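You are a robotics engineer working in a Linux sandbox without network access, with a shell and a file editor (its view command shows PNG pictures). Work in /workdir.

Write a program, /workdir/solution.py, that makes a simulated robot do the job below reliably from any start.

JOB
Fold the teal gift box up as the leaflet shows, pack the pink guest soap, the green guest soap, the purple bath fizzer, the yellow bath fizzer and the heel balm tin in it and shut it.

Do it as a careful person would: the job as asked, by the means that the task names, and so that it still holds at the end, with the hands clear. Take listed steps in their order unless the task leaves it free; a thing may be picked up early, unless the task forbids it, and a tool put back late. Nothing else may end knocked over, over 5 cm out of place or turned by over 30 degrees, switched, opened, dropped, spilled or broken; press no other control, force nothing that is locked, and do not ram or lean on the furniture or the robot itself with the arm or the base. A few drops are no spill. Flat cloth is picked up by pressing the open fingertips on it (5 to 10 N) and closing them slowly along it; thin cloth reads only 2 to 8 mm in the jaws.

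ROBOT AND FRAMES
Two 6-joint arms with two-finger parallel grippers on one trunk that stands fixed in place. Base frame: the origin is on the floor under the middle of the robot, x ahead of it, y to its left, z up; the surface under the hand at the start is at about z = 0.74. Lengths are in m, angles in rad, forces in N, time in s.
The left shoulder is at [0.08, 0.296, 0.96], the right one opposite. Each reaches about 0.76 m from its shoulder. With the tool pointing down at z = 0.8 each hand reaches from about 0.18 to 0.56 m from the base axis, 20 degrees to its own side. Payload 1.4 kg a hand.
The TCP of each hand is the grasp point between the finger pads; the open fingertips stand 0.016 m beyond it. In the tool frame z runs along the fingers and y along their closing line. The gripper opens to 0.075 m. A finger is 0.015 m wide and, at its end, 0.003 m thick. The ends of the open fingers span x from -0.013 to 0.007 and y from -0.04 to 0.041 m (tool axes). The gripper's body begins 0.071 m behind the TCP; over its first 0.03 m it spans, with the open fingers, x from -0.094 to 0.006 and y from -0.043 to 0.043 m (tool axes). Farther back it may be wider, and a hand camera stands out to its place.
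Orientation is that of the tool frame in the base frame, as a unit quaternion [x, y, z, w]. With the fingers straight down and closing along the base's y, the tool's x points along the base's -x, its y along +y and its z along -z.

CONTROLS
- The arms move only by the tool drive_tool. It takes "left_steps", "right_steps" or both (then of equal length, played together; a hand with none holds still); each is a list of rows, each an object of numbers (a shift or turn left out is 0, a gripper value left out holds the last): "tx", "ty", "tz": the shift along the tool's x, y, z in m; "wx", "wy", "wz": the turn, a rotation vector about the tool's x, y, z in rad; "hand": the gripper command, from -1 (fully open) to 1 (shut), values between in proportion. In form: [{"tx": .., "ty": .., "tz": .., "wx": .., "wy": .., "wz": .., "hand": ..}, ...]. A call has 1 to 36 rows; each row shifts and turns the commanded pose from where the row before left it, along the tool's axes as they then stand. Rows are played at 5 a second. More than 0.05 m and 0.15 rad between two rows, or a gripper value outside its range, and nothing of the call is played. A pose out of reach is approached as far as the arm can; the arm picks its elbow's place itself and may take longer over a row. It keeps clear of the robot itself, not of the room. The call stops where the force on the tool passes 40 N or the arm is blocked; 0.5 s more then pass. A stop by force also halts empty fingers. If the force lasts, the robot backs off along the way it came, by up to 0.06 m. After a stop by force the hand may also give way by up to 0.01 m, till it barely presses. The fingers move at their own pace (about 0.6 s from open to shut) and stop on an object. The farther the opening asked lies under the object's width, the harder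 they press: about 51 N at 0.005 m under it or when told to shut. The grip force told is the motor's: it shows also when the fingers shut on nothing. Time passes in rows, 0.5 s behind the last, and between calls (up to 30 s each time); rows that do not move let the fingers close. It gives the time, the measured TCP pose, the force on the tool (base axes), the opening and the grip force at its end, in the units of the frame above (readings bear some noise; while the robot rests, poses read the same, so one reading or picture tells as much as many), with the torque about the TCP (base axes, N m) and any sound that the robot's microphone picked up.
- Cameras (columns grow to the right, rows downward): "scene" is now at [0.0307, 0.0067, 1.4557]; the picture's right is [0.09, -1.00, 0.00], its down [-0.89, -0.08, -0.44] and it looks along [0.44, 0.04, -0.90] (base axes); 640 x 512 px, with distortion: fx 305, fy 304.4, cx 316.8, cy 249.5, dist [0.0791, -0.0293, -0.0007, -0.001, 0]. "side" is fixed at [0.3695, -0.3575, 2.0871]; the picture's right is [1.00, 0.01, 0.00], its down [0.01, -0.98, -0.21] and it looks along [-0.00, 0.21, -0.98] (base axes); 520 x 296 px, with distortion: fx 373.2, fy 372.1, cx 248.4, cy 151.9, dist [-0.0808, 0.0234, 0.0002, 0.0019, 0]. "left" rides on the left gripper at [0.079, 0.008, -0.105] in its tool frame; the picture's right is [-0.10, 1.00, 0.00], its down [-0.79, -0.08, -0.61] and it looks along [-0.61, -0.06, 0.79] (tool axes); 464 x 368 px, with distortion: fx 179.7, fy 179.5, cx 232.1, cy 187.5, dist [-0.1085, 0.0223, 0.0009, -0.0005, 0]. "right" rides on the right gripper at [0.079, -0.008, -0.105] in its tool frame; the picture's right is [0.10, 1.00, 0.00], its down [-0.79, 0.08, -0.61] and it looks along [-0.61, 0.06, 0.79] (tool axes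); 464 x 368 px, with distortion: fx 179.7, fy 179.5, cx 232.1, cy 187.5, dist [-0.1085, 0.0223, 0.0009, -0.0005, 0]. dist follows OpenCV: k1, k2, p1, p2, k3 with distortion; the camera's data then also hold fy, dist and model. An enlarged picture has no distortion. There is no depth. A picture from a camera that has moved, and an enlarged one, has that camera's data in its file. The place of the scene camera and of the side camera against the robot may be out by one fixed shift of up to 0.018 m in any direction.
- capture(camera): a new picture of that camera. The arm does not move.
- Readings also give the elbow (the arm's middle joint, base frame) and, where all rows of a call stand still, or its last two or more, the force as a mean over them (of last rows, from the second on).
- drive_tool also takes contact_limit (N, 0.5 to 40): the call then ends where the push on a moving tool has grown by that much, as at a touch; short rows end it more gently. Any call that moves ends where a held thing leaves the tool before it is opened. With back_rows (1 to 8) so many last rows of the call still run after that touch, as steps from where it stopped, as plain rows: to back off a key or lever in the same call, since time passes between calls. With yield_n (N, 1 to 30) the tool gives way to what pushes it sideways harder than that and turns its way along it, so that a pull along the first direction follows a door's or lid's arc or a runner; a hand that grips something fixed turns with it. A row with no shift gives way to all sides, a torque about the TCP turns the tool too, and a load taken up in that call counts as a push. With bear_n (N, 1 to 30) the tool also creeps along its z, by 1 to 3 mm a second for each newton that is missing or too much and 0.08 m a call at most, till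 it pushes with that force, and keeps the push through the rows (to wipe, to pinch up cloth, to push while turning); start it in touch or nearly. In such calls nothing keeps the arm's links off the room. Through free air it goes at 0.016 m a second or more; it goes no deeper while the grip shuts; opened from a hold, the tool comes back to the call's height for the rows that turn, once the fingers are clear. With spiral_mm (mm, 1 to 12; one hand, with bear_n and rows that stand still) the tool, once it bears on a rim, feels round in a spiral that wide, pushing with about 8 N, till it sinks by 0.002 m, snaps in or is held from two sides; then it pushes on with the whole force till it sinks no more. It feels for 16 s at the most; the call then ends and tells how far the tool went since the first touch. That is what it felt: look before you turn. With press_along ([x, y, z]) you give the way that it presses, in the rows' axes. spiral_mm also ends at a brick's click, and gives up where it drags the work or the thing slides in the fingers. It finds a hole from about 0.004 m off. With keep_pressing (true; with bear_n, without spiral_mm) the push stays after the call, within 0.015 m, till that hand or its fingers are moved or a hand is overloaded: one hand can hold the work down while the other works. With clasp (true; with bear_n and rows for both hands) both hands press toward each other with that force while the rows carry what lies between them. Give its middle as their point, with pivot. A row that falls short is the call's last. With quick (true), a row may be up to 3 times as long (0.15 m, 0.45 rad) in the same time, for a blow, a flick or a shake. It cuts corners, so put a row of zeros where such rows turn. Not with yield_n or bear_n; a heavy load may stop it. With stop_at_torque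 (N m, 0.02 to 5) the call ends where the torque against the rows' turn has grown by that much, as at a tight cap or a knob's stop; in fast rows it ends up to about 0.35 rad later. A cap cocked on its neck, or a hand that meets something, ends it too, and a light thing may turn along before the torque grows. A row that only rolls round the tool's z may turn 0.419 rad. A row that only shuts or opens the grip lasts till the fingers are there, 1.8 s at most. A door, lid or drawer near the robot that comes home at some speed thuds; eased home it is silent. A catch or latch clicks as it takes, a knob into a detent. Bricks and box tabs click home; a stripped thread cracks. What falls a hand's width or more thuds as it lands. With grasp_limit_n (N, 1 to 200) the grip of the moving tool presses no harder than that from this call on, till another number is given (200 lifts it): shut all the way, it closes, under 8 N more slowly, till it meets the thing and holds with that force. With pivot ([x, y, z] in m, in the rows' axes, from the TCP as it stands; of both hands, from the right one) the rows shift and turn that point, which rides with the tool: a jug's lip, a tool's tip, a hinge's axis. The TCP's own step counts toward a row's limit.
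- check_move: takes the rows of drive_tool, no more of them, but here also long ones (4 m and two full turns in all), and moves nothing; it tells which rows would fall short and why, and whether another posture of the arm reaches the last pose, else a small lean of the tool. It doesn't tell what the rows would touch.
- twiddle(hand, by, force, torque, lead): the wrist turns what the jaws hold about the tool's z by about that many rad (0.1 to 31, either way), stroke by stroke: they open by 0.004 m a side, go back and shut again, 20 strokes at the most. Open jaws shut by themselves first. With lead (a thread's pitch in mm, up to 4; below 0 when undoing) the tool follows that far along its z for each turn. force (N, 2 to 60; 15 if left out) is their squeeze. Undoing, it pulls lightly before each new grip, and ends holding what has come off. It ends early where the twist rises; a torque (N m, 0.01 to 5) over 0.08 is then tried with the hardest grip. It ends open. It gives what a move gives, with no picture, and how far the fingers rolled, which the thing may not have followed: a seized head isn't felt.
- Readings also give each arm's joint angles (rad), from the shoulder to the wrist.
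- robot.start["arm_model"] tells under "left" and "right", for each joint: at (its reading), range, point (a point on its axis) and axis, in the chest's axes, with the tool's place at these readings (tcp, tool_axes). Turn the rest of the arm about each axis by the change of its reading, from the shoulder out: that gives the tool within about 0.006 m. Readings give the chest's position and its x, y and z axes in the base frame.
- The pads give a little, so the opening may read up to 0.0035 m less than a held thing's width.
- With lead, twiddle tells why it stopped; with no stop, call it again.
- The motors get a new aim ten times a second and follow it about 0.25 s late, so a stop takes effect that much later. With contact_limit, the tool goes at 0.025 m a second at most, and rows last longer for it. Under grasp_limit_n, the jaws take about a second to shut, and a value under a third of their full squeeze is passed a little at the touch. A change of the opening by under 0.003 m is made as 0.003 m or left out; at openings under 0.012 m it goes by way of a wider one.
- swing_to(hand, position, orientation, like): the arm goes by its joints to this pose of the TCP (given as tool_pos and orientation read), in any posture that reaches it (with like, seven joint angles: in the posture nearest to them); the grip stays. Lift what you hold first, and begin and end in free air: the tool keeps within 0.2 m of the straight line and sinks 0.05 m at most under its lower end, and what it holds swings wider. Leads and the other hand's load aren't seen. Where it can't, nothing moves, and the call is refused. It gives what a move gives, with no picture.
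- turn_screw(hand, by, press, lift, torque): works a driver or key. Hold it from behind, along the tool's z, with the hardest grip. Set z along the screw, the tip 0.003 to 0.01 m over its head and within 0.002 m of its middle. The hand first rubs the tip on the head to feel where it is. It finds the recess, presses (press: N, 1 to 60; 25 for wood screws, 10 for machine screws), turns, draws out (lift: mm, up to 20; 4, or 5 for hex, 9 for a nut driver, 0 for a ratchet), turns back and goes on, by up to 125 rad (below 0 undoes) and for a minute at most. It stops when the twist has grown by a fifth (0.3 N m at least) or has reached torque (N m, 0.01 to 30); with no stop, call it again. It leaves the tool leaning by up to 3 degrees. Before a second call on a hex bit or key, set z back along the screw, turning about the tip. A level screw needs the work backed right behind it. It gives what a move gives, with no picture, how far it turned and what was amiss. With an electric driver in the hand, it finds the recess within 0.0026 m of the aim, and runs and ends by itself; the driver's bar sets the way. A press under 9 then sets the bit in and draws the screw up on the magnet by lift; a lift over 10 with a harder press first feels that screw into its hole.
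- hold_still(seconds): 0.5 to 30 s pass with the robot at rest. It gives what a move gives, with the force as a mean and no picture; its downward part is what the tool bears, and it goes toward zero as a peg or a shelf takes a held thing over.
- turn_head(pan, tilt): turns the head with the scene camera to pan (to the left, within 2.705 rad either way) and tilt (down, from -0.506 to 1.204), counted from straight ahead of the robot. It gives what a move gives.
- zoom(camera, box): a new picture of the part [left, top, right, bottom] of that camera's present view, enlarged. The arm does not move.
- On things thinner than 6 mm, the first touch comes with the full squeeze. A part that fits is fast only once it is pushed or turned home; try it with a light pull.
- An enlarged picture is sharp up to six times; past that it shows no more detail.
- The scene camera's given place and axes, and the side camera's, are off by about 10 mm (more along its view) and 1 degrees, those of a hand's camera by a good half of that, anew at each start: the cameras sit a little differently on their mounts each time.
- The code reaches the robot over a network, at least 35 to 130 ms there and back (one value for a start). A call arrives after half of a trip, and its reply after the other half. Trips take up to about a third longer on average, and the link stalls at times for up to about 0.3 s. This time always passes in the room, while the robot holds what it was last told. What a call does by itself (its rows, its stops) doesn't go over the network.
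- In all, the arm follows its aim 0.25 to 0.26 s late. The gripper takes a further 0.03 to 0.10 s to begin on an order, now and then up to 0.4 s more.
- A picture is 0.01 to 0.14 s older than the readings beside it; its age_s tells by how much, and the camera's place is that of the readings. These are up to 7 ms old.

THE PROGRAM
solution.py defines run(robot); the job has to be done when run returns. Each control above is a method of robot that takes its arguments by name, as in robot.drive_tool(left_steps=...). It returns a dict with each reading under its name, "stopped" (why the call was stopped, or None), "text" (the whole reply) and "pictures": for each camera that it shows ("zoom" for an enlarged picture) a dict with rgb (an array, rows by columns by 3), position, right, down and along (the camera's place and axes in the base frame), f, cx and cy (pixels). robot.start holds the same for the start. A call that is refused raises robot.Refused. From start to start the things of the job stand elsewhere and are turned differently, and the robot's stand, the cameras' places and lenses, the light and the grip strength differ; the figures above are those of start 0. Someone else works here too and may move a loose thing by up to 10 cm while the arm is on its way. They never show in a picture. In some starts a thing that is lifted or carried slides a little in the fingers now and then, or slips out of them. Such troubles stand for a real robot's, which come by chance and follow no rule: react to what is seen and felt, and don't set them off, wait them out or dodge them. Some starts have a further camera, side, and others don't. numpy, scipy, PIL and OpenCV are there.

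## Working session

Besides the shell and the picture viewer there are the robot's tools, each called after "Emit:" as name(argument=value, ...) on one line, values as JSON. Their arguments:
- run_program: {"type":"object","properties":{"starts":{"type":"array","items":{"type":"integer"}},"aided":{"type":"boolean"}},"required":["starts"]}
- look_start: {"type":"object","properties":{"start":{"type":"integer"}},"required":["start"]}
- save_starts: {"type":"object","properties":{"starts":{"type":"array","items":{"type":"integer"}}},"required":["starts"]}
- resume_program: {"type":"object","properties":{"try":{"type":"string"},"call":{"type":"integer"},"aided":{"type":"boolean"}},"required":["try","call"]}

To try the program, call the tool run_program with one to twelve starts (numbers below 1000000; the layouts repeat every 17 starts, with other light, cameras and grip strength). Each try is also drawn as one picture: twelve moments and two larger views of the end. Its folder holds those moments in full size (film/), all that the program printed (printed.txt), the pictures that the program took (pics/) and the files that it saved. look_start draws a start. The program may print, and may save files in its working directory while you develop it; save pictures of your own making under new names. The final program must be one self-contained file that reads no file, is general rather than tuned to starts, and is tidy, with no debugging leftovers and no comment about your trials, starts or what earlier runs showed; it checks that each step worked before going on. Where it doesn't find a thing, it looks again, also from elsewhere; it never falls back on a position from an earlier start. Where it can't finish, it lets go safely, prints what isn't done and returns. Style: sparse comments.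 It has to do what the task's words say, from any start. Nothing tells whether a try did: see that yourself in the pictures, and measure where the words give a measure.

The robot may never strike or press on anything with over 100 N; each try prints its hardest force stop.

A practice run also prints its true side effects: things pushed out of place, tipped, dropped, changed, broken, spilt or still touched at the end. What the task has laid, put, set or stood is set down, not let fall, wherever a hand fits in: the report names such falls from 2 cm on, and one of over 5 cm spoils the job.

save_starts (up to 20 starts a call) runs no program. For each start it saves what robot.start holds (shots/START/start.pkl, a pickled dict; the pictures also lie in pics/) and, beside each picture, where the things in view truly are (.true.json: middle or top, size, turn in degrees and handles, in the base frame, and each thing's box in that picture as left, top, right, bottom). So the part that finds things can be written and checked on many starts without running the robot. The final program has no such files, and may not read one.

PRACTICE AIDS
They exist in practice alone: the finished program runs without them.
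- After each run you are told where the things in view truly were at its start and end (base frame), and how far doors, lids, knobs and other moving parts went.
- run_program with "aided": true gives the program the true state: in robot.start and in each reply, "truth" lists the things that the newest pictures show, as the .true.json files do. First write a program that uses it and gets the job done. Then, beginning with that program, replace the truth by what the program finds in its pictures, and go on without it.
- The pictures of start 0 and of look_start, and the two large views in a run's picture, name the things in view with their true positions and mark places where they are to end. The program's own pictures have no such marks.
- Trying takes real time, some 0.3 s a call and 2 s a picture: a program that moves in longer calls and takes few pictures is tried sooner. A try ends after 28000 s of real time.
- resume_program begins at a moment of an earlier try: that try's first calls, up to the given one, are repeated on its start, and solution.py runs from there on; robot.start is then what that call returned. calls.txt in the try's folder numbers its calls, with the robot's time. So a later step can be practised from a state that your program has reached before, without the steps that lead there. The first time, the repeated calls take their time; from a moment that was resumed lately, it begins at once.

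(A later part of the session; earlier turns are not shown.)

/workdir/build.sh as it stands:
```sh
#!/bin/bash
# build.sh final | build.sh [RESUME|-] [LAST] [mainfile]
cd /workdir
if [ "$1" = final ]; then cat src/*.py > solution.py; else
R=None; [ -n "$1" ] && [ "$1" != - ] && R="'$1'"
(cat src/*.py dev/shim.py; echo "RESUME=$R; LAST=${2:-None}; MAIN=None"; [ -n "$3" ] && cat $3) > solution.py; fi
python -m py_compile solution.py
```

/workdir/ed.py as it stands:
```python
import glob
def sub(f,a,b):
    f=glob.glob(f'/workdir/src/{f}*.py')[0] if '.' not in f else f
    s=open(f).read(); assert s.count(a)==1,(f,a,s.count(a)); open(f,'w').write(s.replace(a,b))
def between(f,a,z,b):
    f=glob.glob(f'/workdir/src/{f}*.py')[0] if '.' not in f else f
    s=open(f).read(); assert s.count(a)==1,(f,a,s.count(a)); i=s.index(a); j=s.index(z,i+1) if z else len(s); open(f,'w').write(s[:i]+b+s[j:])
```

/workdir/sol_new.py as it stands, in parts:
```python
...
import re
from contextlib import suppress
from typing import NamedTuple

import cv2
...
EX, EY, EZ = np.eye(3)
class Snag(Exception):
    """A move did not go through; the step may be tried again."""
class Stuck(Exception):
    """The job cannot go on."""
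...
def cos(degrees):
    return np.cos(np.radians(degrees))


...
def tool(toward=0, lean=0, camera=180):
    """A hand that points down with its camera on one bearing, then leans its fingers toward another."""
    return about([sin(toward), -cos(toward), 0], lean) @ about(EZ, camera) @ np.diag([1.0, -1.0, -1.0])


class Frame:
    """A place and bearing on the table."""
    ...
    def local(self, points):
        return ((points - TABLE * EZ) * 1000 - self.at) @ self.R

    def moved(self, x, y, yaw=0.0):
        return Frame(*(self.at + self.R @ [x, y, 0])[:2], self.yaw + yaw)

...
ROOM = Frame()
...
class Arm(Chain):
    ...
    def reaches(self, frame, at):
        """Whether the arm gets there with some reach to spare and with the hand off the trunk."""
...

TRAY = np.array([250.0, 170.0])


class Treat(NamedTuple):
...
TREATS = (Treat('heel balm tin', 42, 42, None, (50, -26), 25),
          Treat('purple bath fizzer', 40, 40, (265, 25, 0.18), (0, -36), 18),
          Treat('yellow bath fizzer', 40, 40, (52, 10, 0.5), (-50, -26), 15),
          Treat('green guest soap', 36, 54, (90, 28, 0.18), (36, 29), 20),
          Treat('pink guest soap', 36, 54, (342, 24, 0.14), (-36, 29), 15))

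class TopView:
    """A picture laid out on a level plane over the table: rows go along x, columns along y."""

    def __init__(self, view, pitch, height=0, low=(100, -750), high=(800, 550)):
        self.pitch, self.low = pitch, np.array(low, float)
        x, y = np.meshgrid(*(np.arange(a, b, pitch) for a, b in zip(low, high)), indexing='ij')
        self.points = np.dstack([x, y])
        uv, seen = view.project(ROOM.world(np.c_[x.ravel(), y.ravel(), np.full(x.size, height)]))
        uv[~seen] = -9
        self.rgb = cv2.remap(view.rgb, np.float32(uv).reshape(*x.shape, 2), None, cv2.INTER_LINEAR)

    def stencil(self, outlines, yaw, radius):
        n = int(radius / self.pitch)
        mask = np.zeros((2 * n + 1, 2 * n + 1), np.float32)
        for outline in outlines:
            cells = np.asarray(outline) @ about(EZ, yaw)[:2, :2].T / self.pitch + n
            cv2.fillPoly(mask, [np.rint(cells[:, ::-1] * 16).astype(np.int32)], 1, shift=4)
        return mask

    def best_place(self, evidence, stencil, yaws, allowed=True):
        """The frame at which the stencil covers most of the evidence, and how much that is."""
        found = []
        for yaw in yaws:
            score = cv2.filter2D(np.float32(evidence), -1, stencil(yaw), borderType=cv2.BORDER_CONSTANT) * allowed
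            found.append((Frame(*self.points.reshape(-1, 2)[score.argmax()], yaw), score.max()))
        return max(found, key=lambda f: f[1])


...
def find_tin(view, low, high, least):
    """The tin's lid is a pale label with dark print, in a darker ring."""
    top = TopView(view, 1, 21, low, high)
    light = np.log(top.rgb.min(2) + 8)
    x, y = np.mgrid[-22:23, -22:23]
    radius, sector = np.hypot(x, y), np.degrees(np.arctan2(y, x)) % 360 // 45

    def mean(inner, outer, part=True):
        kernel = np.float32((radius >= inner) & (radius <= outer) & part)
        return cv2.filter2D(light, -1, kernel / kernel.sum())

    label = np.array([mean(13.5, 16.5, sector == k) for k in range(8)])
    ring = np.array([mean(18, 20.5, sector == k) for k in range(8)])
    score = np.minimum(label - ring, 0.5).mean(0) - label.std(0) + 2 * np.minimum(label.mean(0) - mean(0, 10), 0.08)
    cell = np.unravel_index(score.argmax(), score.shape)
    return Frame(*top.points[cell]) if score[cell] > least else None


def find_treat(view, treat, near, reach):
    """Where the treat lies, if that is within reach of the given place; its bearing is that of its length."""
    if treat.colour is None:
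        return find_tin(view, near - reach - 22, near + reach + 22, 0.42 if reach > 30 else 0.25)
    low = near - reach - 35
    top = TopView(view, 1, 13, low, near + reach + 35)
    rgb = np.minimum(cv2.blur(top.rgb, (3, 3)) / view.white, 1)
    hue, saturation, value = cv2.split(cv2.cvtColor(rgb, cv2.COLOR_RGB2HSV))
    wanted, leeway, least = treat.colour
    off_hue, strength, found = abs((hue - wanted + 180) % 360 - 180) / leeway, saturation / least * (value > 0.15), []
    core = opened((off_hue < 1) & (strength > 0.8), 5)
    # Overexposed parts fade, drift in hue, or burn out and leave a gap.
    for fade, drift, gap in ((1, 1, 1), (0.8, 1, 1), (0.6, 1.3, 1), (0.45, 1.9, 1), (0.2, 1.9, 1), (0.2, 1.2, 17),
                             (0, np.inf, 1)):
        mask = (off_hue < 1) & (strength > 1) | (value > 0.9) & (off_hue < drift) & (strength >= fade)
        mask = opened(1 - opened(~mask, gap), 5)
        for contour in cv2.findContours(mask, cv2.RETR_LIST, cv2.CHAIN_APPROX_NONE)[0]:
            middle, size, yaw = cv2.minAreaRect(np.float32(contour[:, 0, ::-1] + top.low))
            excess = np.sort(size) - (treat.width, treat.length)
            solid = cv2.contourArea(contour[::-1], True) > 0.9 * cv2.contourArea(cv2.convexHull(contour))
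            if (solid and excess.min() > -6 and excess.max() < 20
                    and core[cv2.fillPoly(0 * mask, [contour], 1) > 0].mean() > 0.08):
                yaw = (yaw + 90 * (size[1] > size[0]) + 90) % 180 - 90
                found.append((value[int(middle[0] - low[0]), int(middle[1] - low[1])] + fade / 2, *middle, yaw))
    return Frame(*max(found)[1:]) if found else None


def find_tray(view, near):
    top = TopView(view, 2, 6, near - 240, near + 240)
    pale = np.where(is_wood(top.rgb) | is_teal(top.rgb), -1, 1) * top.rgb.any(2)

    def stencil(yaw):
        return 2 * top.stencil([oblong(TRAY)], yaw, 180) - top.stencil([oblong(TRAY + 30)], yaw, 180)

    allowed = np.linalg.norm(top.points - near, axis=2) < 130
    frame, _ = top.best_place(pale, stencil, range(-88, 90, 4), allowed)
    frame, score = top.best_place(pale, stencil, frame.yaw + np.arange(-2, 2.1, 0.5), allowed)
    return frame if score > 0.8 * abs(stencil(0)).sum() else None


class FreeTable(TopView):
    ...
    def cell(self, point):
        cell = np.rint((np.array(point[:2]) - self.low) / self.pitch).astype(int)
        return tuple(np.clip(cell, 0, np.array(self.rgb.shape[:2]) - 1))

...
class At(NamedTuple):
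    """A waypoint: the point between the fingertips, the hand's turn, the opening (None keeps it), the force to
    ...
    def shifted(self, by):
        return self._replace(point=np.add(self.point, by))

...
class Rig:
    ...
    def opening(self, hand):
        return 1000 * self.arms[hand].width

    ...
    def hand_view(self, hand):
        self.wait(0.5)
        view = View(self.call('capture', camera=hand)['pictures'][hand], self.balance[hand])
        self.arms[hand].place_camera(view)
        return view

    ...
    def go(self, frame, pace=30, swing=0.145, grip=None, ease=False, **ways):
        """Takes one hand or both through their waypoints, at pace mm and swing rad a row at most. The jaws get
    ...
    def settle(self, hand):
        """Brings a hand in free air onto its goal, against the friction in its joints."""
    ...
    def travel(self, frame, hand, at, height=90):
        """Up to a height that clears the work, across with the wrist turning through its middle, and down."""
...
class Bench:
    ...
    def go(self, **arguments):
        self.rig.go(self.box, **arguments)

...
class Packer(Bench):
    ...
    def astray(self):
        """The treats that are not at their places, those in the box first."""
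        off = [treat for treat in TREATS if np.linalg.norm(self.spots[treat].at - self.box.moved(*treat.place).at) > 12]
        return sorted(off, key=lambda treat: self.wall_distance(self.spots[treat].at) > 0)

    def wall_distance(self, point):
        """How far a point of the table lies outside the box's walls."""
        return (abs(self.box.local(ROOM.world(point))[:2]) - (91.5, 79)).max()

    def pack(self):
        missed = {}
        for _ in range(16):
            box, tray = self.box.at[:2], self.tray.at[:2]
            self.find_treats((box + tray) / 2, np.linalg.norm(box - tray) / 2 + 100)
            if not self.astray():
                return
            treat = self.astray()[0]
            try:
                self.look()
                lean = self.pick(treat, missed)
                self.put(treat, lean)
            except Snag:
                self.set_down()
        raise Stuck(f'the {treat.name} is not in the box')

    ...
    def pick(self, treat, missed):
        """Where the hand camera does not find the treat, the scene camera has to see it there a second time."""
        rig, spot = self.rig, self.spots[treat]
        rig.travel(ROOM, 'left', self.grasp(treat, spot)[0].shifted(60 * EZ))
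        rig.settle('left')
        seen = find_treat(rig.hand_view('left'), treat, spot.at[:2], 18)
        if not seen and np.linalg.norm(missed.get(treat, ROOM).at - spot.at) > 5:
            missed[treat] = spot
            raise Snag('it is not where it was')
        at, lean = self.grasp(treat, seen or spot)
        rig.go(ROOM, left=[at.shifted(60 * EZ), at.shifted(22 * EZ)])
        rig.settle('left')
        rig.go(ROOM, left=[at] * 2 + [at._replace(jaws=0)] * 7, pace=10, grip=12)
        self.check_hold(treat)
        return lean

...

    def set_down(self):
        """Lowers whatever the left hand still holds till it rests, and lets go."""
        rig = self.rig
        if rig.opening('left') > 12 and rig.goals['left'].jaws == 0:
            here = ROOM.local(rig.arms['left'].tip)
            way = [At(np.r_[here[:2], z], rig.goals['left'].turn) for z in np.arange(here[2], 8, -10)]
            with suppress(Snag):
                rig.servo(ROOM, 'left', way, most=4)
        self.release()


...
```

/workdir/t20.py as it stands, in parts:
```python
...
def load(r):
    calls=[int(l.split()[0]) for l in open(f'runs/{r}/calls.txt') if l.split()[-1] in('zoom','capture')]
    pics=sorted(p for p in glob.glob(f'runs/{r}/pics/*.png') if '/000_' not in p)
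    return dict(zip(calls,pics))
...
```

View /tmp/m1.png

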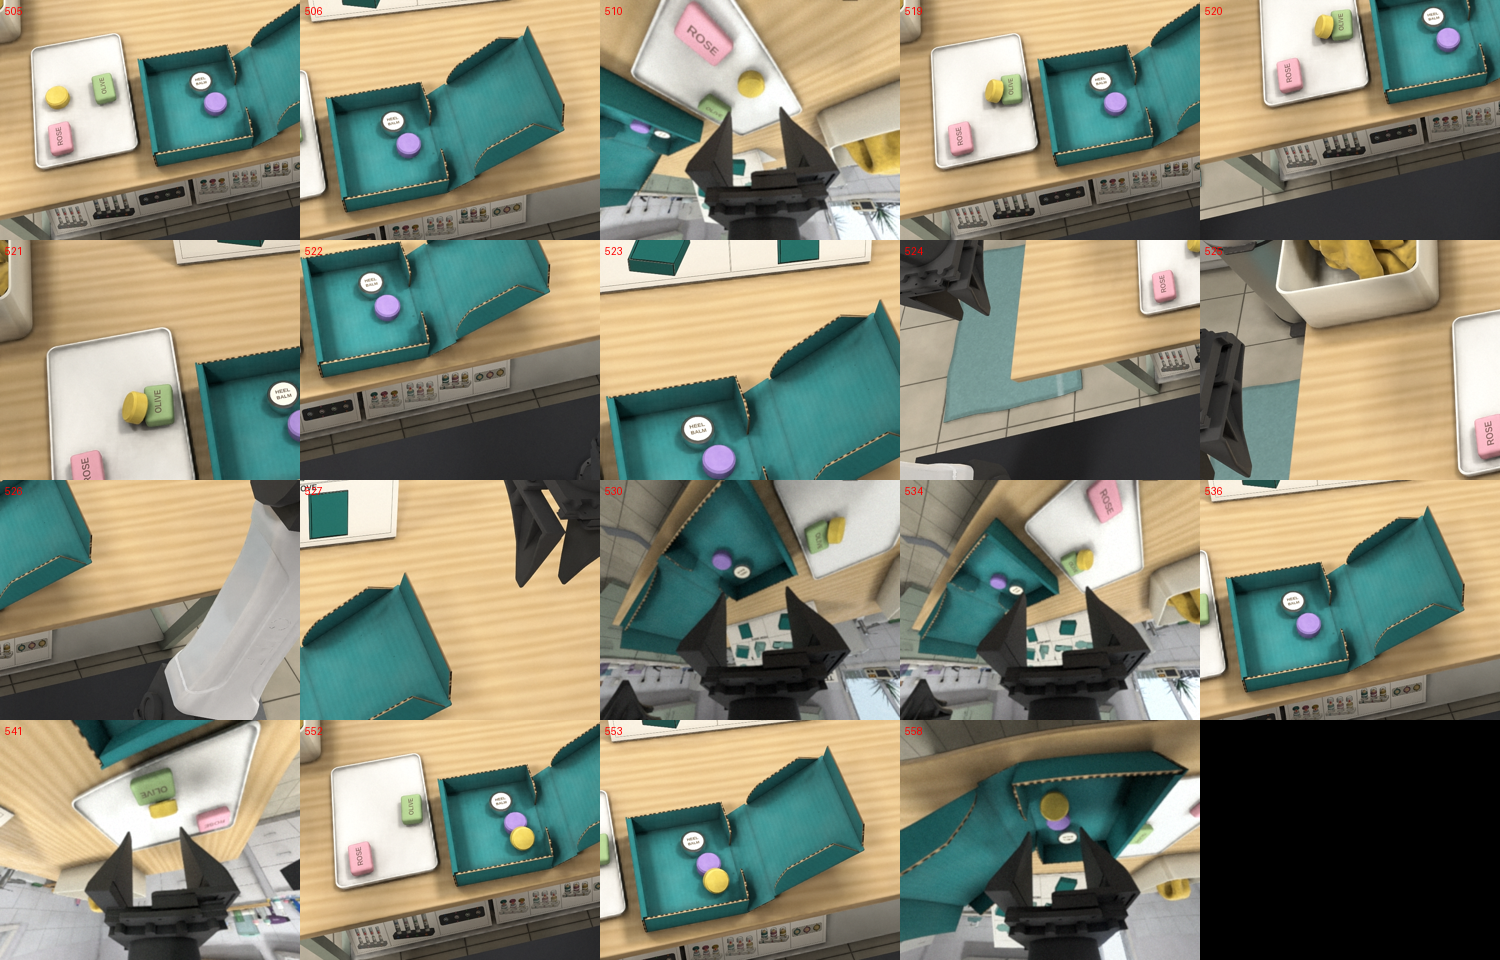

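View /tmp/m2.png

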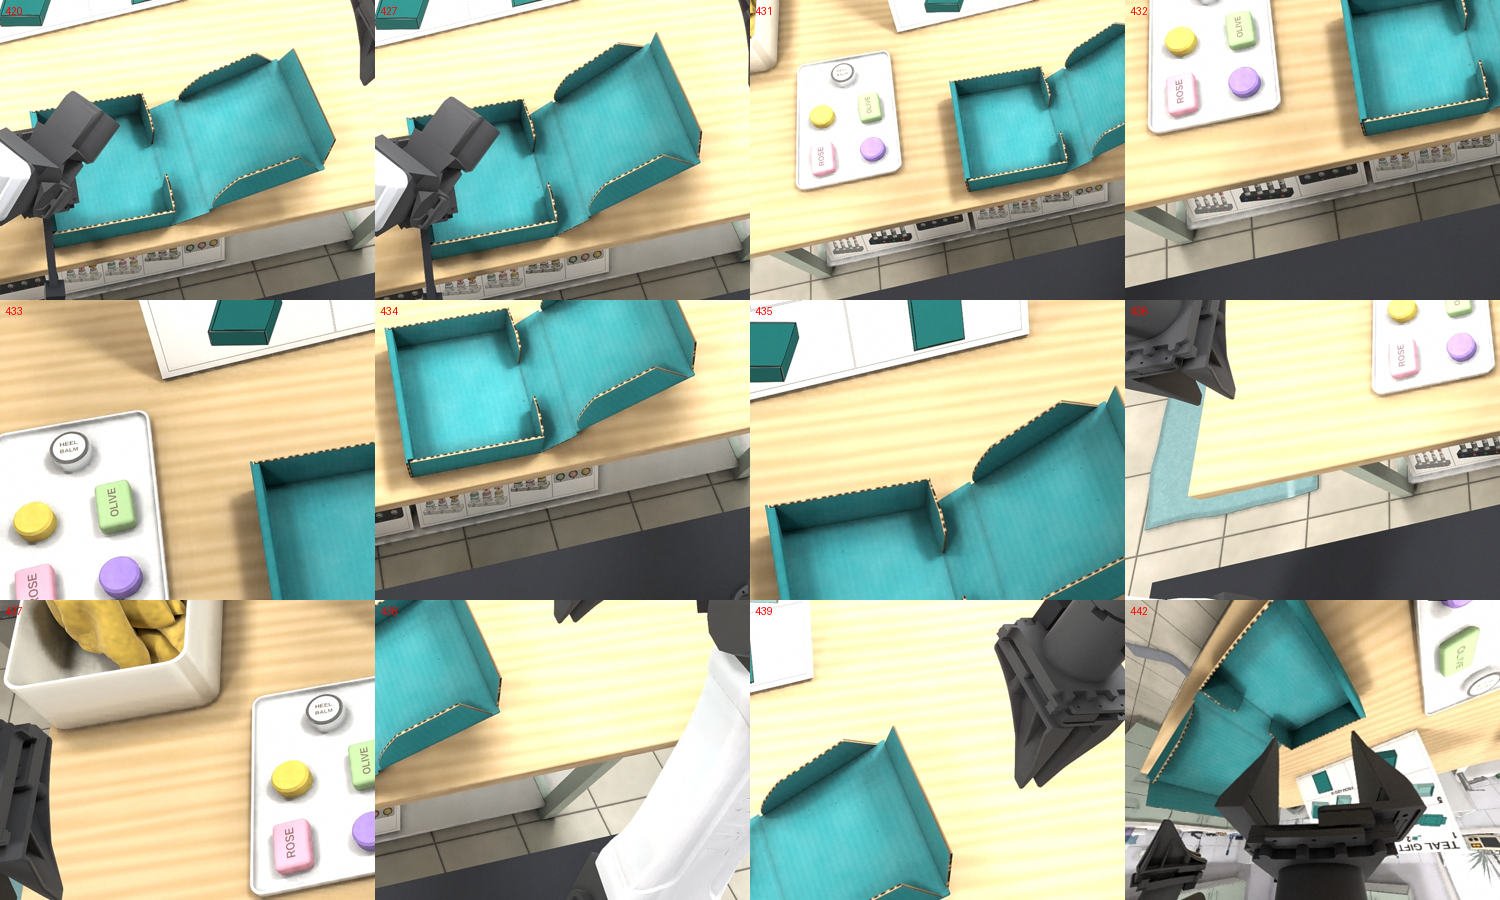

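```bash
cd /workdir; cat src/75_crease.py; sed -n '/def raise_back/,$p' src/80_folder.py
```

```text
class Crease(NamedTuple):
    """A panel that the right hand bends up from the table: a point of its crease, the bearing and length of the
    panel from there, the bearing of the hand's camera, how far it may be bent, and how far the hand can roll and
    lean back."""
    name: str
    hinge: tuple
    bearing: float
    length: float
    camera: float
    furthest: float = 163
    roll: float = 55
    back: float = -10

    def along(self, angle):
        return np.array([cos(self.bearing) * cos(angle), sin(self.bearing) * cos(angle), sin(angle)])

    def hand(self, roll):
        return tool(self.bearing, roll, self.camera)

    def astride(self, roll, span, jaws, inside, press=0, share=0, pull=0):
        """One finger pressing on the card so far inside the crease, the other a span away with a share of the load."""
        R, across = self.hand(roll), span * self.along(roll)
        foot = np.r_[self.hinge, 4 + 2.5 * sin(max(roll, 0))] - inside * self.along(0)
        return At(foot + across / 2, R, jaws, -press * EZ - pull * self.along(0), (share - 1) * R[:, 1] @ across / 2)

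    def pinch(self, angle, radius, jaws, press=0):
        """The fingers on both faces of the panel."""
        return At(np.r_[self.hinge, 1.5] + radius * self.along(angle), self.hand(angle - 90), jaws, -press * EZ)


FAR_SIDE = Crease('far side', (91.5, -20), 0, 51.4, 270)
NEAR_SIDE = Crease('near side', (-91.5, -40), 180, 51.4, 270, 155, 48, -12)
FAR_WING = Crease('far wing', (87.3, -225), 0, 42.9, 90)
NEAR_WING = Crease('near wing', (-87.3, -225), 180, 42.9, 90, 163, 44, -12)
FLAP = Crease('flap', (-35, -285.5), -90, 45.5, 180, 103)
INNER = Crease('inner', (0, 139.4), 90, 49, 180, 50, 46)


class Creaser(Bench):
    """Bends panels up with one hand. The card springs back by a third or more, so each bend goes well beyond."""

    def fold_up(self, crease, least, wanted=0):
        name, span, wedged_from = crease.name, (crease.name, -3, 108), 0

        def stroke():
            nonlocal wedged_from
            angle = self.angles[name]
            if angle < np.clip(wedged_from + 2, 9, 18):
                wedged_from = 0
                self.lift(crease)
            elif angle < 47 + crease.back:
                wedged_from = angle
                self.wedge(crease)
            else:
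                self.bend_over(crease)

        self.persist(f'the {name} does not stay up', lambda: self.angles[name] >= least, stroke, span, tries=12)
        self.persist(None, lambda: self.angles[name] >= wanted, stroke, span, tries=1)

    def most_roll(self, most, waypoint):
        arm = self.rig.arms['right']
        return next((roll for roll in np.arange(most, 20, -2) if arm.reaches(self.box, waypoint(roll))), min(most, 20))

    def lift(self, crease):
        """Grips the flat panel between its edge and the groove of its crease, and rolls the hand."""
        at, wide, held = crease.astride, crease.length + 6, crease.length - 3
        most = self.most_roll(crease.roll, lambda roll: at(roll, held, 0, -3, 20, pull=4))
        self.approach('right', at(-4, wide, wide, 1).backed(12))
        self.go(right=[at(-4, wide, wide, 1)] + [at(-4, wide, wide, 1, 20, 0.7)] * 2, pace=3)
        self.go(right=[at(-4, held + 2, 0, -1, 20, 0.7)] * 4 + [at(-3, held + 1, 0, -2, 20, 0.3, 4)], grip=18)
        self.go(right=[at(roll, held, 0, -3, 20, pull=4) for roll in np.r_[0:18:7j, 23:most:6j, [most] * 6]])
        self.go(right=[at(0.56 * most, held, None, -3, 20), at(0.46 * most, held, wide, -3, 10),
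                       at(0.4 * most, held, wide, -3).backed(5), at(0, wide, wide, 0).backed(15),
                       at(0, wide, wide, 0).backed(70)])

    def wedge(self, crease):
        """The same for a panel that is part way up: its edge catches on the outer finger's pad."""
        at, wide = crease.astride, crease.length * cos(self.angles[crease.name]) + 14
        self.approach('right', at(0, wide, wide + 4, 6).backed(12))
        self.go(right=[at(0, wide, wide, 6, press) for press in (0, 1.5, 3, 4)], pace=3)
        self.go(right=[at(0, wide - 14, 0, -1, 4)] * 8, grip=10)
        held = min(self.rig.opening('right'), wide)
        caught = np.degrees(np.arccos(min(held / crease.length, 1)))
        held = held if held > 10 else wide - 16
        most = self.most_roll(min(crease.roll, crease.furthest - caught), lambda roll: at(roll, held, 0, 0, 18))
        self.angles[crease.name] = max(self.angles[crease.name], 0.6 * (caught + most - 20))
        self.go(right=[at(0, held, 0, -2, 11)] + [at(roll, held, 0, 0, 18) for roll in np.r_[5:most:9j, [most] * 8]])
        self.go(right=[at(0.62 * most, held, None, 0, 18), at(0.52 * most, held, None, 0, 9),
                       at(0.42 * most, held, wide, 0).backed(5), at(0, held, wide, 0).backed(15),
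                       at(0, held, wide, 0).backed(70)])

    def bend_over(self, crease):
        """Pinches the panel near its edge, turns it in as far as the hand can lean, and pries it down the rest."""
        angle, radius = self.angles[crease.name], crease.length - 15
        slant = 15 * abs(cos(angle - crease.back))

        def pry(to, press, roll):
            sunk = 7.5 * sin(to - 90 - roll) * crease.along(180 + roll)
            return crease.pinch(to, radius, 0, press)._replace(turn=crease.hand(roll)).shifted(sunk)

        most = self.most_roll(min(crease.furthest - 90, 45), lambda roll: pry(120 + roll, 21, roll))
        leaning, furthest = 90 + most, min(crease.furthest, 123 + most)
        around = At(crease.pinch(angle, radius, 0).point + slant / 2 * crease.along(crease.back),
                    crease.hand(crease.back), slant + 19)
        self.approach('right', around.backed(20)._replace(turn=crease.hand(-5)), 40)
        self.go(right=[around] * 2, pace=10)
        self.go(right=[around._replace(jaws=0)] + [crease.pinch(90 + crease.back, radius, 0)] * 5, pace=6, grip=22)
        if self.rig.opening('right') < 1:
            self.angles[crease.name] = 0
            raise Snag('the panel is not in the jaws')
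        self.go(right=[crease.pinch(to, radius, 0, np.interp(to, (90, 125), (1, 9)))
                       for to in np.r_[90:leaning:7j, leaning]])
        way_back = []
        if furthest > leaning:
            way = [pry(to, press, most) for to, press in np.linspace((leaning + 4, 12), (furthest, 21), 4)]
            self.go(right=way + way[-1:] * 2)
            way_back = [pry((leaning + furthest) / 2, 8, most), pry(leaning, 3, most)]
        self.rig.wait(4)
        free = min(98, leaning - 23)
        self.go(right=way_back + [crease.pinch(to, radius, 0) for to in np.linspace(min(leaning, 127), free, 5)]
                + [crease.pinch(free, radius, 30)] * 3 + [crease.pinch(free, radius + 50, 30)])

    def flatten(self, crease):
        """Folds a standing panel right over with the outer finger while the inner one holds the card down."""
        def at(roll, span, press=0, share=0):
            return crease.astride(roll, span, span, crease.length + 4, press, share)

        self.approach('right', crease.astride(0, 75, 75, 25).backed(12))
        self.go(right=[at(8, 75).backed(8)])
        self.rig.settle('right')
        self.go(right=[at(8, 75), at(8, 75, 22)], pace=5)
        for roll, span, share in ((28, 60, 0.1), (35, 45, 0.3), (33, 32, 0.6),
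                                  (25, 22, 0.8), (12, 17, 0.8), (4, 17, 0.8)):
            self.go(right=[at(roll, span, 22, share)], pace=3, swing=0.08, ease=True)
        self.rig.wait(4)
        self.go(right=[at(20, 30, 15, 0.6), at(25, 50, 11, 0.3), at(15, 72)], pace=5, ease=True)
        self.go(right=[at(15, 72).backed(80)])

    def carry(self, place):
        """Slides the box to a place by a side wall that is up."""
        def slide():
            walls = [wall for wall in (FAR_SIDE, NEAR_SIDE) if self.angles[wall.name] > 45]
            wall = walls[-int(self.box.at[0] - self.origin[0] > 410)]
            held, free = wall.pinch(85, 25, 0), wall.pinch(85, 25, 30 + max(80 - self.angles[wall.name], 0))
            self.approach('right', free.backed(35), 30)
            self.go(right=[free] + [held] * 6, grip=25)
            self.box = place
            self.go(right=[held] * 2 + [free] * 3 + [free.backed(65)], pace=12, swing=0.06)

        self.persist('the box does not come along', lambda: self.box.apart(place) < 22, slide)
    def raise_back(self):
        self.loose.update({'far wing': (80, 110), 'near wing': (80, 110), 'flap': (45, 95)})
        for ear, sx in (('far back ear', 1), ('near back ear', -1)):
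            self.persist(None, lambda: self.angles[ear] >= 83, lambda: self.nudge_ear(sx), (ear, 45, 110), tries=2)
        ranges = ('back', 0, 90), ('lid', -15, 30)
        self.persist('the lid does not stay off the table', lambda: self.lid_height() > 45, self.lift_lid, *ranges)
        self.persist('the back wall does not stay up', lambda: self.lid_height() > 100, self.push_back_up, *ranges)
        self.release()

    def lid_height(self):
        return on_lid(self.angles['back'], self.angles['lid'], 0, 135, 0)[2]

    def hold_front(self):
        if 'left' not in self.holding:
            at = At((-30, 78, 32), across_front(-1, 35), 0)
            self.approach('left', at._replace(jaws=30).shifted(45 * EZ), 0, 110)
            self.holding.add('left')
            self.go(left=[at._replace(jaws=30)] + [at] * 6 + [at._replace(push=-8 * EZ)], pace=25, grip=45)

    def lift_lid(self):
        """Lifts the lid by its flap, so that it stays high enough for a finger to get behind it."""
        def pinch(back, lid, flap, jaws, pull=0, radius=27):
            R = tool(90, 90 - back - lid - flap)
            return At(on_flap(back, lid, flap, -25, radius), R, jaws, pull * yz(90 - back - lid))

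        self.hold_front()
        now = self.angles['back'], self.angles['lid'], self.angles['flap']
        self.approach('right', pinch(*now, 30, radius=60), 30)
        self.go(right=[pinch(*now, 30)] + [pinch(*now, 0)] * 6, grip=20)
        self.go(right=[pinch(20, 5, 60, 0, 1.5), pinch(40, 8, 55, 0, 1.5), pinch(62, 8, 45, 0, 1.5)], pace=12)
        self.rig.wait(3)
        self.angles.update(back=24)
        self.go(right=[pinch(45, 3, 55, 0), pinch(27, 0, 60, 0)] + [pinch(27, 0, 60, 30)] * 3
                + [pinch(27, 0, 60, 30, radius=80)], pace=12)

    @staticmethod
    def behind(back, lid, radius, push=0, gap=4, drag=0):
        """The shut right hand with its tip on the outside of the lid."""
        way = 180 - back - lid
        return At(on_lid(back, lid, 0, radius, -gap), tool(90, 38), 0, push * (yz(way - 90) - drag * yz(way)))

    def way_behind(self):
        back, lid = self.angles['back'], self.angles['lid']
        near = self.behind(back, lid, 135, gap=35)
        return [At((-20, -315, 170), tool(90, 10), 0), At((-10, -320, max(near.point[2], 70)), tool(90, 30), 0), near]

    def get_behind(self):
        self.approach('right', self.way_behind()[0], 0)
        self.go(right=self.way_behind()[1:])

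    def push_back_up(self):
        behind = self.behind
        self.hold_front()
        self.get_behind()
        self.go(right=[behind(self.angles['back'] + 12, 2, 132, 0.5, 12), behind(54, 4, 132, 1),
                       behind(70, 6, 132, 1.5), behind(88, 9, 130, 2), behind(90, 14, 130, 2.3)], pace=10)
        self.rig.wait(4)
        self.angles.update(back=38, lid=0)
        self.go(right=[behind(70, 3, 135), behind(45, 0, 138)] + self.way_behind()[::-1], pace=15)

    def shut_lid(self):
        pressed = False

        def attempt():
            nonlocal pressed
            tucked = self.lid_turn() >= 160
            if tucked:
                self.press_lid()
            else:
                self.tuck_flap()
            pressed = tucked

        self.persist('the lid does not stay shut', lambda: pressed and self.lid_turn() >= 177.5, attempt,
                     ('back', 20, 92), ('lid', -10, 96), ('flap', 45, 95), tries=7)

    def lid_turn(self):
        return self.angles['back'] + self.angles['lid']

    def bring_lid_over(self):
        """The right hand pushes the lid over the box, which the left one keeps from sliding."""
        stop = At((-10, 85, 44), tool(-90, 60), 0)
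        self.approach('left', stop.shifted(15 * EY), 45, 95)
        self.go(left=[stop])
        self.holding.add('left')
        self.get_behind()
        back, lid = self.angles['back'], self.angles['lid']
        for to_back, to_lid, radius, push in ((70, 3, 136, 1), (88, 6, 132, 1.8), (90, 20, 126, 2.3),
                                              (90, 35, 118, 2.3), (90, 55, 108, 2.3)):
            self.go(right=[self.behind(max(back, to_back), max(lid, to_lid), radius, push, drag=0.4)], pace=10)
        self.angles.update(back=88, lid=55)
        self.loose.update(back=(20, 95), lid=(-10, 100))
        if self.fit(self.rig.zoom(self.corners(), 35), ['lid']) and self.lid_turn() < 133:
            raise Snag('the lid has caught on something')
        self.go(left=[stop.shifted((0, 40, 11))])

    def tuck_flap(self):
        """The left hand bends the flap in and leads it down behind the inner wall; the right one backs the box."""
        rig = self.rig

        def span(point, push=(0, 0), lean=23, jaws=49, finger=1):
            R = across_front(lean, 20)
            return At(point - finger * jaws / 2 * R[:, 1], R, jaws, (0, *push), finger * jaws / 2)

        def flap(lid, angle, gap=2.5):
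            return on_flap(90, lid, angle, -10, 28, gap)

        def backing(y, z, push=0):
            return At((0, y, z), tool(90, 38), 0, push * EY)

        def feel_box():
            self.box = self.box.moved(0, self.tip('right')[1] + 84.5)

        self.bring_lid_over()
        self.go(left=[span(point, lean=40) for point in ((-10, 135, 135), flap(55, 60, 20), flap(55, 60, 10))])
        rig.settle('left')
        self.go(left=[span(flap(56, 70), (-0.7, -1.5), 40)] * 2, pace=5)
        self.go(right=[backing(-40, 120), backing(-105, 70), backing(-100, 42),
                       backing(-85, 42), backing(-85, 42, 0.5)], pace=15)
        self.go(left=[span(flap(60, 88), (-2, -1), 28)] * 2, right=[backing(-85, 42, 1.5)] * 2, pace=5, swing=0.12)
        feel_box()
        self.go(left=[span((-10, 66, 93), (-2.5, -1))], right=[backing(-85, 42, 2.5)] * 2, pace=5)
        feel_box()
        rig.servo(self.box, 'left', [span((-10, 66, z), (-2.5, -2)) for z in (86, 76, 66, 56)], pace=5)
        self.angles.update(back=87, lid=92, flap=88)
        self.go(left=[span((-10, 72, 56), (-1, -2), 12, 53), span((-10, 76, 57), (0, -2), 0, 56)],
                pace=4, swing=0.05, ease=True)
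        self.go(left=[span((-10, 20, 54), (0, -4), -3, 56, -1)] * 2, right=[backing(-87, 42)] * 2, swing=0.05)
        rig.wait(4)
        away = [span((-10, y, z), (0, 0), lean, 56, -1) for y, z, lean in ((22, 72, 0), (60, 120, 12), (220, 150, 12))]
        self.go(left=away, right=[backing(-100, 44), backing(-280, 100)], pace=15)
        self.holding = set()

    def press_lid(self):
        def at(height, press=0):
            return At((0, 45, height), tool(90, 15), 0, -press * EZ)

        self.approach('right', at(85), 25)
        self.rig.servo(self.box, 'right', [at(70, 1), at(62, 2), at(57, 2.5), at(57, 2.5)], most=6, pace=4)
        self.rig.wait(2)
        self.angles.update(back=87, lid=93, flap=88)
        self.go(right=[at(58), at(90)], pace=10)
        self.rig.park('right')
```

```bash
cd /workdir; for d in runs/10[45]_*; do grep -E '^#[0-9]+ (pick|put) ' $d/trace.txt | grep -oE 'w=[0-9.]+/1[0-9]' | sed 's/w=//;s/\/.*//' | tr '\n' ' ' | cut -c1-130; echo; done | head -14; python - <<'E'
import json,glob
f=sorted(glob.glob('/workdir/shots/*/pics/*scene*.true.json') or glob.glob('/workdir/shots/*/*scene*.true.json'))
seen=set()
for g in f[:20]:
    T=json.load(open(g)); T=T['things'] if isinstance(T,dict) and 'things' in T else T
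    for t in T:
        if any(k in t['name'] for k in('soap','fizzer','tin','tray')): seen.add((t['name'],tuple(t.get('size',()))))
for s in sorted(seen): print(s)
E
```

```text
41.2 41.2 41.2 41.2 41.2 41.2 38.6 38.6 38.6 38.6 38.6 38.6 38.6 38.6 38.6 38.6 38.6 35.4 35.4 35.4 35.4 35.4 35.7 35.7 35.7 35.7 

41.0 41.0 41.0 41.0 41.0 38.8 38.8 38.8 38.8 38.8 38.8 38.8 38.8 38.8 38.8 38.8 35.5 35.5 35.5 35.5 35.5 35.5 35.5 35.5 35.5 35.5 

41.2 41.2 41.2 41.2 41.2 41.2 38.7 38.7 38.7 38.7 38.7 38.7 38.7 38.7 38.7 38.7 38.7 35.7 35.7 35.7 35.7 35.7 35.7 35.6 35.6 35.6 


41.3 41.3 41.3 41.3 38.7 38.7 38.7 38.7 38.7 38.7 38.7 38.7 38.7 38.7 38.7 35.5 35.5 35.5 35.5 35.5 35.5 35.7 35.7 35.7 35.7 35.7 

41.3 41.3 41.3 41.3 41.3 38.6 38.6 38.6 38.6 38.6 38.6 38.6 38.6 38.6 38.6 38.6 35.5 35.5 35.5 35.5 35.5 35.5 

40.9 40.9 40.9 40.9 40.9 40.9 38.8 38.8 38.8 38.8 38.8 38.8 38.8 38.8 38.8 38.8 38.8 38.8 35.7 35.7 35.7 35.7 35.7 35.7 35.7 35.7 

41.3 41.3 41.3 41.3 41.3 41.3 38.7 38.7 38.7 38.7 38.7 38.7 38.8 38.6 38.6 38.6 38.6 38.6 35.6 35.6 35.6 35.6 35.6 35.6 35.7 35.5 
('green guest soap', (0.036, 0.054, 0.019))
('heel balm tin', (0.042, 0.042, 0.018))
('pink guest soap', (0.036, 0.054, 0.019))
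('purple bath fizzer', (0.04, 0.04, 0.019))
('soap tray', (0.17, 0.25, 0.011))
('yellow bath fizzer', (0.04, 0.04, 0.019))
```

```bash
cd /workdir; grep -n "carry\|before_robot" src/*.py; cat dev/m_snag.py; grep -n "zoom" runs/113_start1033/calls.txt | sed -n '/^4[6-9][0-9]:\|^5[01][0-9]:/p' | awk '{print $1,$2}' | tr '\n' ';'; head -c 300 runs/113_start1033/calls.txt; for d in runs/105_*; do echo $d $(ls $d | grep mark | sed 's/mark_//;s/.pkl//' | sort -n | tr '\n' ' '); done
```

```text
src/70_bench.py:64:    def before_robot(self, x, y, yaw):
src/75_crease.py:141:    def carry(self, place):
src/80_folder.py:44:            self.carry(self.before_robot(405, -200, 0))
src/80_folder.py:46:        self.carry(self.before_robot(385, -200, -7))
src/80_folder.py:89:        self.carry(self.before_robot(385, -200, -3))
src/80_folder.py:216:        self.carry(self.before_robot(385, -170, 8))
src/80_folder.py:220:        self.carry(self.before_robot(395, -85, 0))
ONCE=[1]
@wrap(Rig,'wait')
def _(old,s,sec):
    if where()=='crease_top' and ONCE:
        ONCE.pop(); raise Snag('test')
    return old(s,sec)
463:463 905.7;467:467 916.9;468:468 917.4;484:484 948.8;485:485 949.3;499:499 979.2;500:500 979.6;514:514 1007.8;515:515 1008.2;1 2.3 s drive_tool
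2 6.7 s drive_tool
3 7.8 s turn_head
4 7.9 s capture
5 8.2 s zoom
6 12.5 s drive_tool
7 13.6 s hold_still
8 13.7 s capture
9 13.8 s zoom
10 16.2 s drive_tool
11 17.3 s hold_still
12 17.4 s capture
13 17.6 s zoom
14 21.2 s drive_tool
15 22.3 s hold_still
16 22.4 s capture
17 22.5 sruns/105_start311 62 70 176 217 242 278 415 442 530 578 593
runs/105_start325 78 79 176 218 237 272 394 418 572 622 624
runs/105_start326 62 63 180 237 257 291 442 469 553 601 603
runs/105_start329 62 63 190 237 262 295 424 449 569 615 617
runs/105_start330 62 63 187 238 258 291 427 454 540 588 590
runs/105_start332 62 63 152 197 215 248 386 413 500 548 550
runs/105_start333 62 69 155 230 258 292 444 469 551 600 602
runs/105_start335 62 69 168 213 232 268 419 446 537 586 588
runs/105_start336 62 63 168 233 254 289 440 464 556 603 605
runs/105_start339 62 63 170 221 240 275 439 466 549 597 599
runs/105_start341 62 69 148 192 211 246 383 409 494 542 557
runs/105_start349 62 63 159 213 232 266 426 453 555 601 603
```

```bash
cd /workdir; python - <<'E'
from ed import *
sub('50',"TRAY = np.array([250.0, 170.0])\n","TRAY = np.array([250.0, 170.0])\nTHICKNESS = 19\n")
sub('50','''class TopView:''','''class Spot(Frame):
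    """Where a treat is, the bearing of its length, and whether it lies flat rather than tilted or on edge."""

    def __init__(self, x, y, yaw=0.0, flat=True):
        super().__init__(x, y, yaw)
        self.flat = flat


class TopView:''')
sub('50',"return Frame(*top.points[cell]) if score[cell] > least else None","return Spot(*top.points[cell]) if score[cell] > least else None")
sub('50','''"""Where the treat lies, if that is within reach of the given place; its bearing is that of its length."""''','''"""The treat's spot, if that is within reach of the given place."""''')
between('50',"            if (solid and excess.min() > -6","def find_tray",'''            if (solid and min(size) > THICKNESS - 3 and excess[1] > -6 and excess.max() < 20
                    and core[cv2.fillPoly(0 * mask, [contour], 1) > 0].mean() > 0.08):
                spot = Spot(*middle, (yaw + 90 * (size[1] > size[0]) + 90) % 180 - 90, excess[0] > -6)
                found.append((2 * spot.flat + value[tuple(np.int32(middle - low))] + fade / 2, spot))
    return max(found, key=lambda f: f[0])[1] if found else None


''')
between('85',"                lean = self.pick(treat, missed)","    def set_down",'''                self.put(treat, *self.pick(treat, missed))
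            except Snag:
                self.set_down()
        for treat in self.astray():
            if self.wall_distance(self.spots[treat].at) > -THICKNESS:
                raise Stuck(f'the {treat.name} is not well in the box')

    def grasp(self, treat, spot):
        """The grip within reach that leaves the fingers most room, and how far it leans. A treat that does not lie
        flat is best taken by its ends."""
        outward = np.sign(self.wall_distance(spot.at))

        def cost(option):
            (bearing, size), lean, aside = option
            hand = Frame(*spot.at[:2], bearing).moved(aside, 0)
            ends, shanks = ([hand.moved(x, side * (size / 2 + 12)).at for side in (-1, 1) for x in (back, 12)]
                            for back in (-5, -5 - 0.8 * lean))
            gaps = [np.linalg.norm(end - self.spots[other].at) - other.length / 2
                    for end in ends for other in TREATS if other != treat]
            gaps += [outward * self.wall_distance(shank) - 8 for shank in shanks]
            room = min(gaps + [self.table.room[self.table.cell(hand.moved(30, 0).at)] - 45, 12])
            awkward = size != treat.width if spot.flat else abs(cos(bearing - spot.yaw)) > 0.5
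            return 12 * awkward + 0.3 * abs(lean - treat.lean - 2) + 0.03 * abs(bearing + 25) + abs(aside) / 2 - room

        if spot.flat and treat.width == treat.length:
            holds = [(bearing, treat.width) for bearing in range(-105, 76, 15)]
        else:
            holds = [(spot.yaw + 90 * k, treat.length if k % 2 else treat.width) for k in range(-2, 2)]
        for (bearing, size), lean, aside in sorted(product(holds, range(-10, 40, 4), (0, -5, 5)), key=cost):
            point = Frame(*spot.at[:2], bearing).moved(aside, 0).at + 8.5 * EZ
            at = At(point, tool(bearing, lean, bearing + 180), size + 20)
            if bearing < 85 and self.rig.arms['left'].reaches(ROOM, at):
                return at, lean
        raise Stuck(f'the {treat.name} is out of reach')

    def pick(self, treat, missed):
        """Gives the measure that the treat is held by and the hand's lean. Where the hand camera does not find the
        treat, the scene camera has to see it there a second time."""
        rig, spot = self.rig, self.spots[treat]
        rig.travel(ROOM, 'left', self.grasp(treat, spot)[0].shifted(60 * EZ))
        rig.settle('left')
        if seen := find_treat(rig.hand_view('left'), treat, spot.at[:2], 18):
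            spot = Spot(*seen.at[:2], spot.yaw + spot.flat * ((seen.yaw - spot.yaw + 45) % 90 - 45), spot.flat)
        elif np.linalg.norm(missed.get(treat, ROOM).at - spot.at) > 5:
            missed[treat] = spot
            raise Snag('it is not where it was')
        at, lean = self.grasp(treat, spot)
        rig.go(ROOM, left=[at.shifted(60 * EZ), at.shifted(22 * EZ)])
        rig.settle('left')
        rig.go(ROOM, left=[at] * 2 + [at._replace(jaws=0)] * 7, pace=10, grip=12)
        size = min(treat.width, treat.length, THICKNESS, key=lambda size: abs(size - rig.opening('left')))
        self.check_hold(size, 4)
        return size, lean

    def check_hold(self, size, leeway=8):
        if abs(self.rig.opening('left') - size) > leeway:
            raise Snag('it is not in the hand')

    def put(self, treat, size, lean):
        """Carries the treat low, lifts it over the front wall and sets it down."""
        rig, bearing = self.rig, -30 if treat.width == treat.length else -90 * (size == treat.length)
        at = At(np.r_[treat.place, 7.5], tool(bearing, max(lean, treat.lean - 8), bearing + 180), 0)
        start = At(self.box.local(rig.goals['left'].point), self.box.R.T @ rig.goals['left'].turn, 0)
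        low = start.shifted(35 * EZ)
        before_wall = low.shifted(-max(low.point[1] - 135, 0) * EY)
        self.go(left=[low, before_wall, before_wall.shifted(35 * EZ), at.shifted(70 * EZ)], pace=20)
        self.check_hold(size)
        self.go(left=[at.shifted(28 * EZ)], pace=20)
        rig.settle('left')
        self.check_hold(size)
        self.go(left=[at.shifted(height * EZ) for height in (18, 10, 4, 1, 0, 0)])
        free = at._replace(jaws=size + 8)
        self.go(left=[free] * 3 + [free.shifted(20 * EZ), free.shifted(80 * EZ)])

''')
sub('10',"from contextlib import suppress\n","from contextlib import suppress\nfrom itertools import product\n")
E
./build.sh final; cp solution.py sol_new.py; awk 'length>120' src/*.py; sed -n 1,60p src/40_box.py; cat ts2.py
```

```text
def both(half):
    return half + [(-x, y) for x, y in half[::-1]]


def blank():
    """The panels as they lie flat, in mm: name -> (parent, point of the crease, way across it, outline)."""
    panels = {
        'base': (None, None, None, both([(91.5, -81.6), (91.5, 81.6)])),
        'front': ('base', (0, 81.6), (0, 1), both([(93, 81.6), (93, 132.4)])),
        'top': ('front', (0, 132.4), (0, 1), both([(89, 132.4), (89, 139.4)])),
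        'inner': ('top', (0, 139.4), (0, 1),
                  both([(89, 139.4), (86, 190.1), (68, 190.1), (66, 193.1), (33, 193.1), (31, 190.1)])),
        'back': ('base', (0, -81.6), (0, -1), both([(93, -81.6), (93, -132.5)])),
        'lid': ('back', (0, -132.5), (0, -1), both([(87.3, -132.5), (87.3, -285.5)])),
        'flap': ('lid', (0, -285.5), (0, -1), both([(83, -285.5), (70.7, -331)]))}
    for s, end in ((1, 'far'), (-1, 'near')):
        def flip(points, t=1):
            return [(s * x, t * y) for x, y in points]
        panels[end + ' side'] = 'base', (s * 91.5, 0), (s, 0), flip(
            [(91.5, 80), (142.9, 80), (142.9, -80), (91.5, -80)])
        panels[end + ' wing'] = 'lid', (s * 87.3, -225), (s, 0), flip(
            [(87.3, -139.5), (104, -147.5), (117, -163), (130.2, -188), (130.2, -265), (87.3, -281)])
        for t, place in ((1, ' front ear'), (-1, ' back ear')):
            panels[end + place] = end + ' side', (s * 117, t * 78.4), (0, t), flip(
                [(93.8, 78.4), (93.8, 138.9), (130.8, 138.9), (141, 119), (141, 78.4)], t)
    return panels


PANELS = blank()


def fold(angles):
    """Where each panel is in the box's frame at these crease angles (degrees): name -> (turn, shift)."""
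    frames = {'base': (np.eye(3), np.array([0, 0, 1.5]))}
    for name, (parent, point, way, _) in PANELS.items():
        if parent:
            R, t = frames[parent]
            Q, o = about([way[1], -way[0], 0], angles.get(name, 0)), np.array([*point, 0])
            frames[name] = R @ Q, t + R @ (o - Q @ o)
    return frames


def edges():
    """Every edge of every panel: its panel, its ends, the way out across it, and whether it is cut or creased."""
    for name, (*_, outline) in PANELS.items():
        creases = [(o, way) for n, (parent, o, way, _) in PANELS.items() if parent and name in (n, parent)]
        ring = np.array(outline, float)
        sense = np.sign(cv2.contourArea(ring.astype(np.float32), True))
        for a, b in zip(ring, np.roll(ring, -1, 0)):
            cut = all(abs((a - o) @ way) + abs((b - o) @ way) > 4 for o, way in creases)
            yield name, np.r_[a, 0], np.r_[b, 0], sense * unit([b[1] - a[1], a[0] - b[0], 0]), cut


def faces():
    """Every face of the card: its panel, corners and normal, whether it is teal, and who wins a tie in depth."""
    for name, (*_, outline) in PANELS.items():
        for s in (1, -1):
            yield name, np.array([(x, y, 1.5 * s) for x, y in outline]), s * EZ, True, 1
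from sf import *
import re
gains=[1,1.15,1.3]; bad={g:{} for g in gains}; n=0
for d in sorted(glob.glob('runs/10[45]_*')):
    L=pickle.load(open(d+'/log.pkl','rb')); tr=open(d+'/trace.txt').read()
    kind={int(n) for n in re.findall(r'^#(\d+) find_treats zoom',tr,re.M)}
    T={};tie=None;k=0
    for e in L:
        T.update({t['name']:t for t in e['r'].get('truth') or []})
        if e['n'] in kind and 'teal gift box' in T:
            b=T['teal gift box']; k+=1
            tie=tie or (Frame(b['centre'][0]*1000,b['centre'][1]*1000,b['yaw']%360-180),Frame(*e['box']))
            if k%2==0: continue
            for g in gains:
                pic=e['r']['pictures']['zoom']
                v=View({**pic,'rgb':np.clip(np.asarray(pic['rgb'])*float(g),0,255)},e['bal']['scene']); v.shift(e['fix'])
                for t in TREATS[1:]:
                    if t.name not in T: continue
                    true=1000*tie[1].world(tie[0].local(np.array(T[t.name]['centre'])))
                    s=find_treat(v,t,np.array([430,70]),230); n+=1
                    if not s or np.linalg.norm(s.at[:2]-true[:2])>12: bad[g].setdefault(t.name[:5],[]).append(f"{d[5:8]}/{d[14:]}#{e['n']}"+('' if not s else f"({np.linalg.norm(s.at[:2]-true[:2]):.0f})"))
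                    keep=v.rgb.copy(); uv=v.project(true/1000)[0][0]; r=np.linalg.norm(v.project(true/1000+[0,0.031,0])[0][0]-uv)
                    cv2.circle(v.rgb,tuple(int(a) for a in uv),int(r),(30,30,30),-1)
                    s=find_treat(v,t,np.array([430,70]),230); v.rgb=keep
                    if s: bad[g].setdefault('FALSE '+t.name[:5],[]).append(f"{d[5:8]}/{d[14:]}#{e['n']}{s.at[:2].round()}")
for g in gains: print(g,n//len(gains),{k:(len(v),v[:5]) for k,v in bad[g].items()})
```

```bash
cd /workdir; python - <<'E'
from ed import *
sub('50','''            if (solid and min(size) > THICKNESS - 3 and excess[1] > -6 and excess.max() < 20
                    and core''','''            fitting = min(size) > THICKNESS - 3 and excess[1] > -6 and excess.max() < 20
            if (solid and fitting and abs(middle - near).max() < reach
                    and core''')
sub('85','''        if seen := find_treat(rig.hand_view('left'), treat, spot.at[:2], 18):
''','''        seen = find_treat(rig.hand_view('left'), treat, spot.at[:2], 18)
        if seen and seen.flat >= spot.flat:
''')
E
./build.sh final; cp solution.py sol_new.py; cat sf.py | head; time python ts2.py
```

```text
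# sf.py RUN call [angles dict]: show box fit misfit for a logged zoom
import pickle,sys,glob
exec(''.join(open(f).read() for f in sorted(glob.glob('/workdir/src/*.py'))))
def load(run,n):
    L=pickle.load(open(glob.glob(f'/workdir/runs/{run}*/log.pkl')[0],'rb'))
    i=[k for k,e in enumerate(L) if e['n']==n][0]; e=L[i]; nx=L[min(i+1,len(L)-1)]
    v=View(e['r']['pictures']['zoom'],e['bal']['scene']); v.shift(e['fix'])
    return v,Frame(*nx['box']),dict(nx['ang']),e,nx
def show(v,box,ang):
    f=BoxFit(v,box,ang,{}); d=render(v,box,ang)
1 372 {'FALSE yello': (1, ['104/324#470[652. 246.]'])}
1.15 372 {'pink ': (1, ['105/349#470'])}
1.3 372 {'pink ': (6, ['105/330#61', '105/330#474', '105/330#506', '105/349#470', '105/349#506'])}
real	1m18.328s
user	2m27.229s
sys	0m3.656s
```

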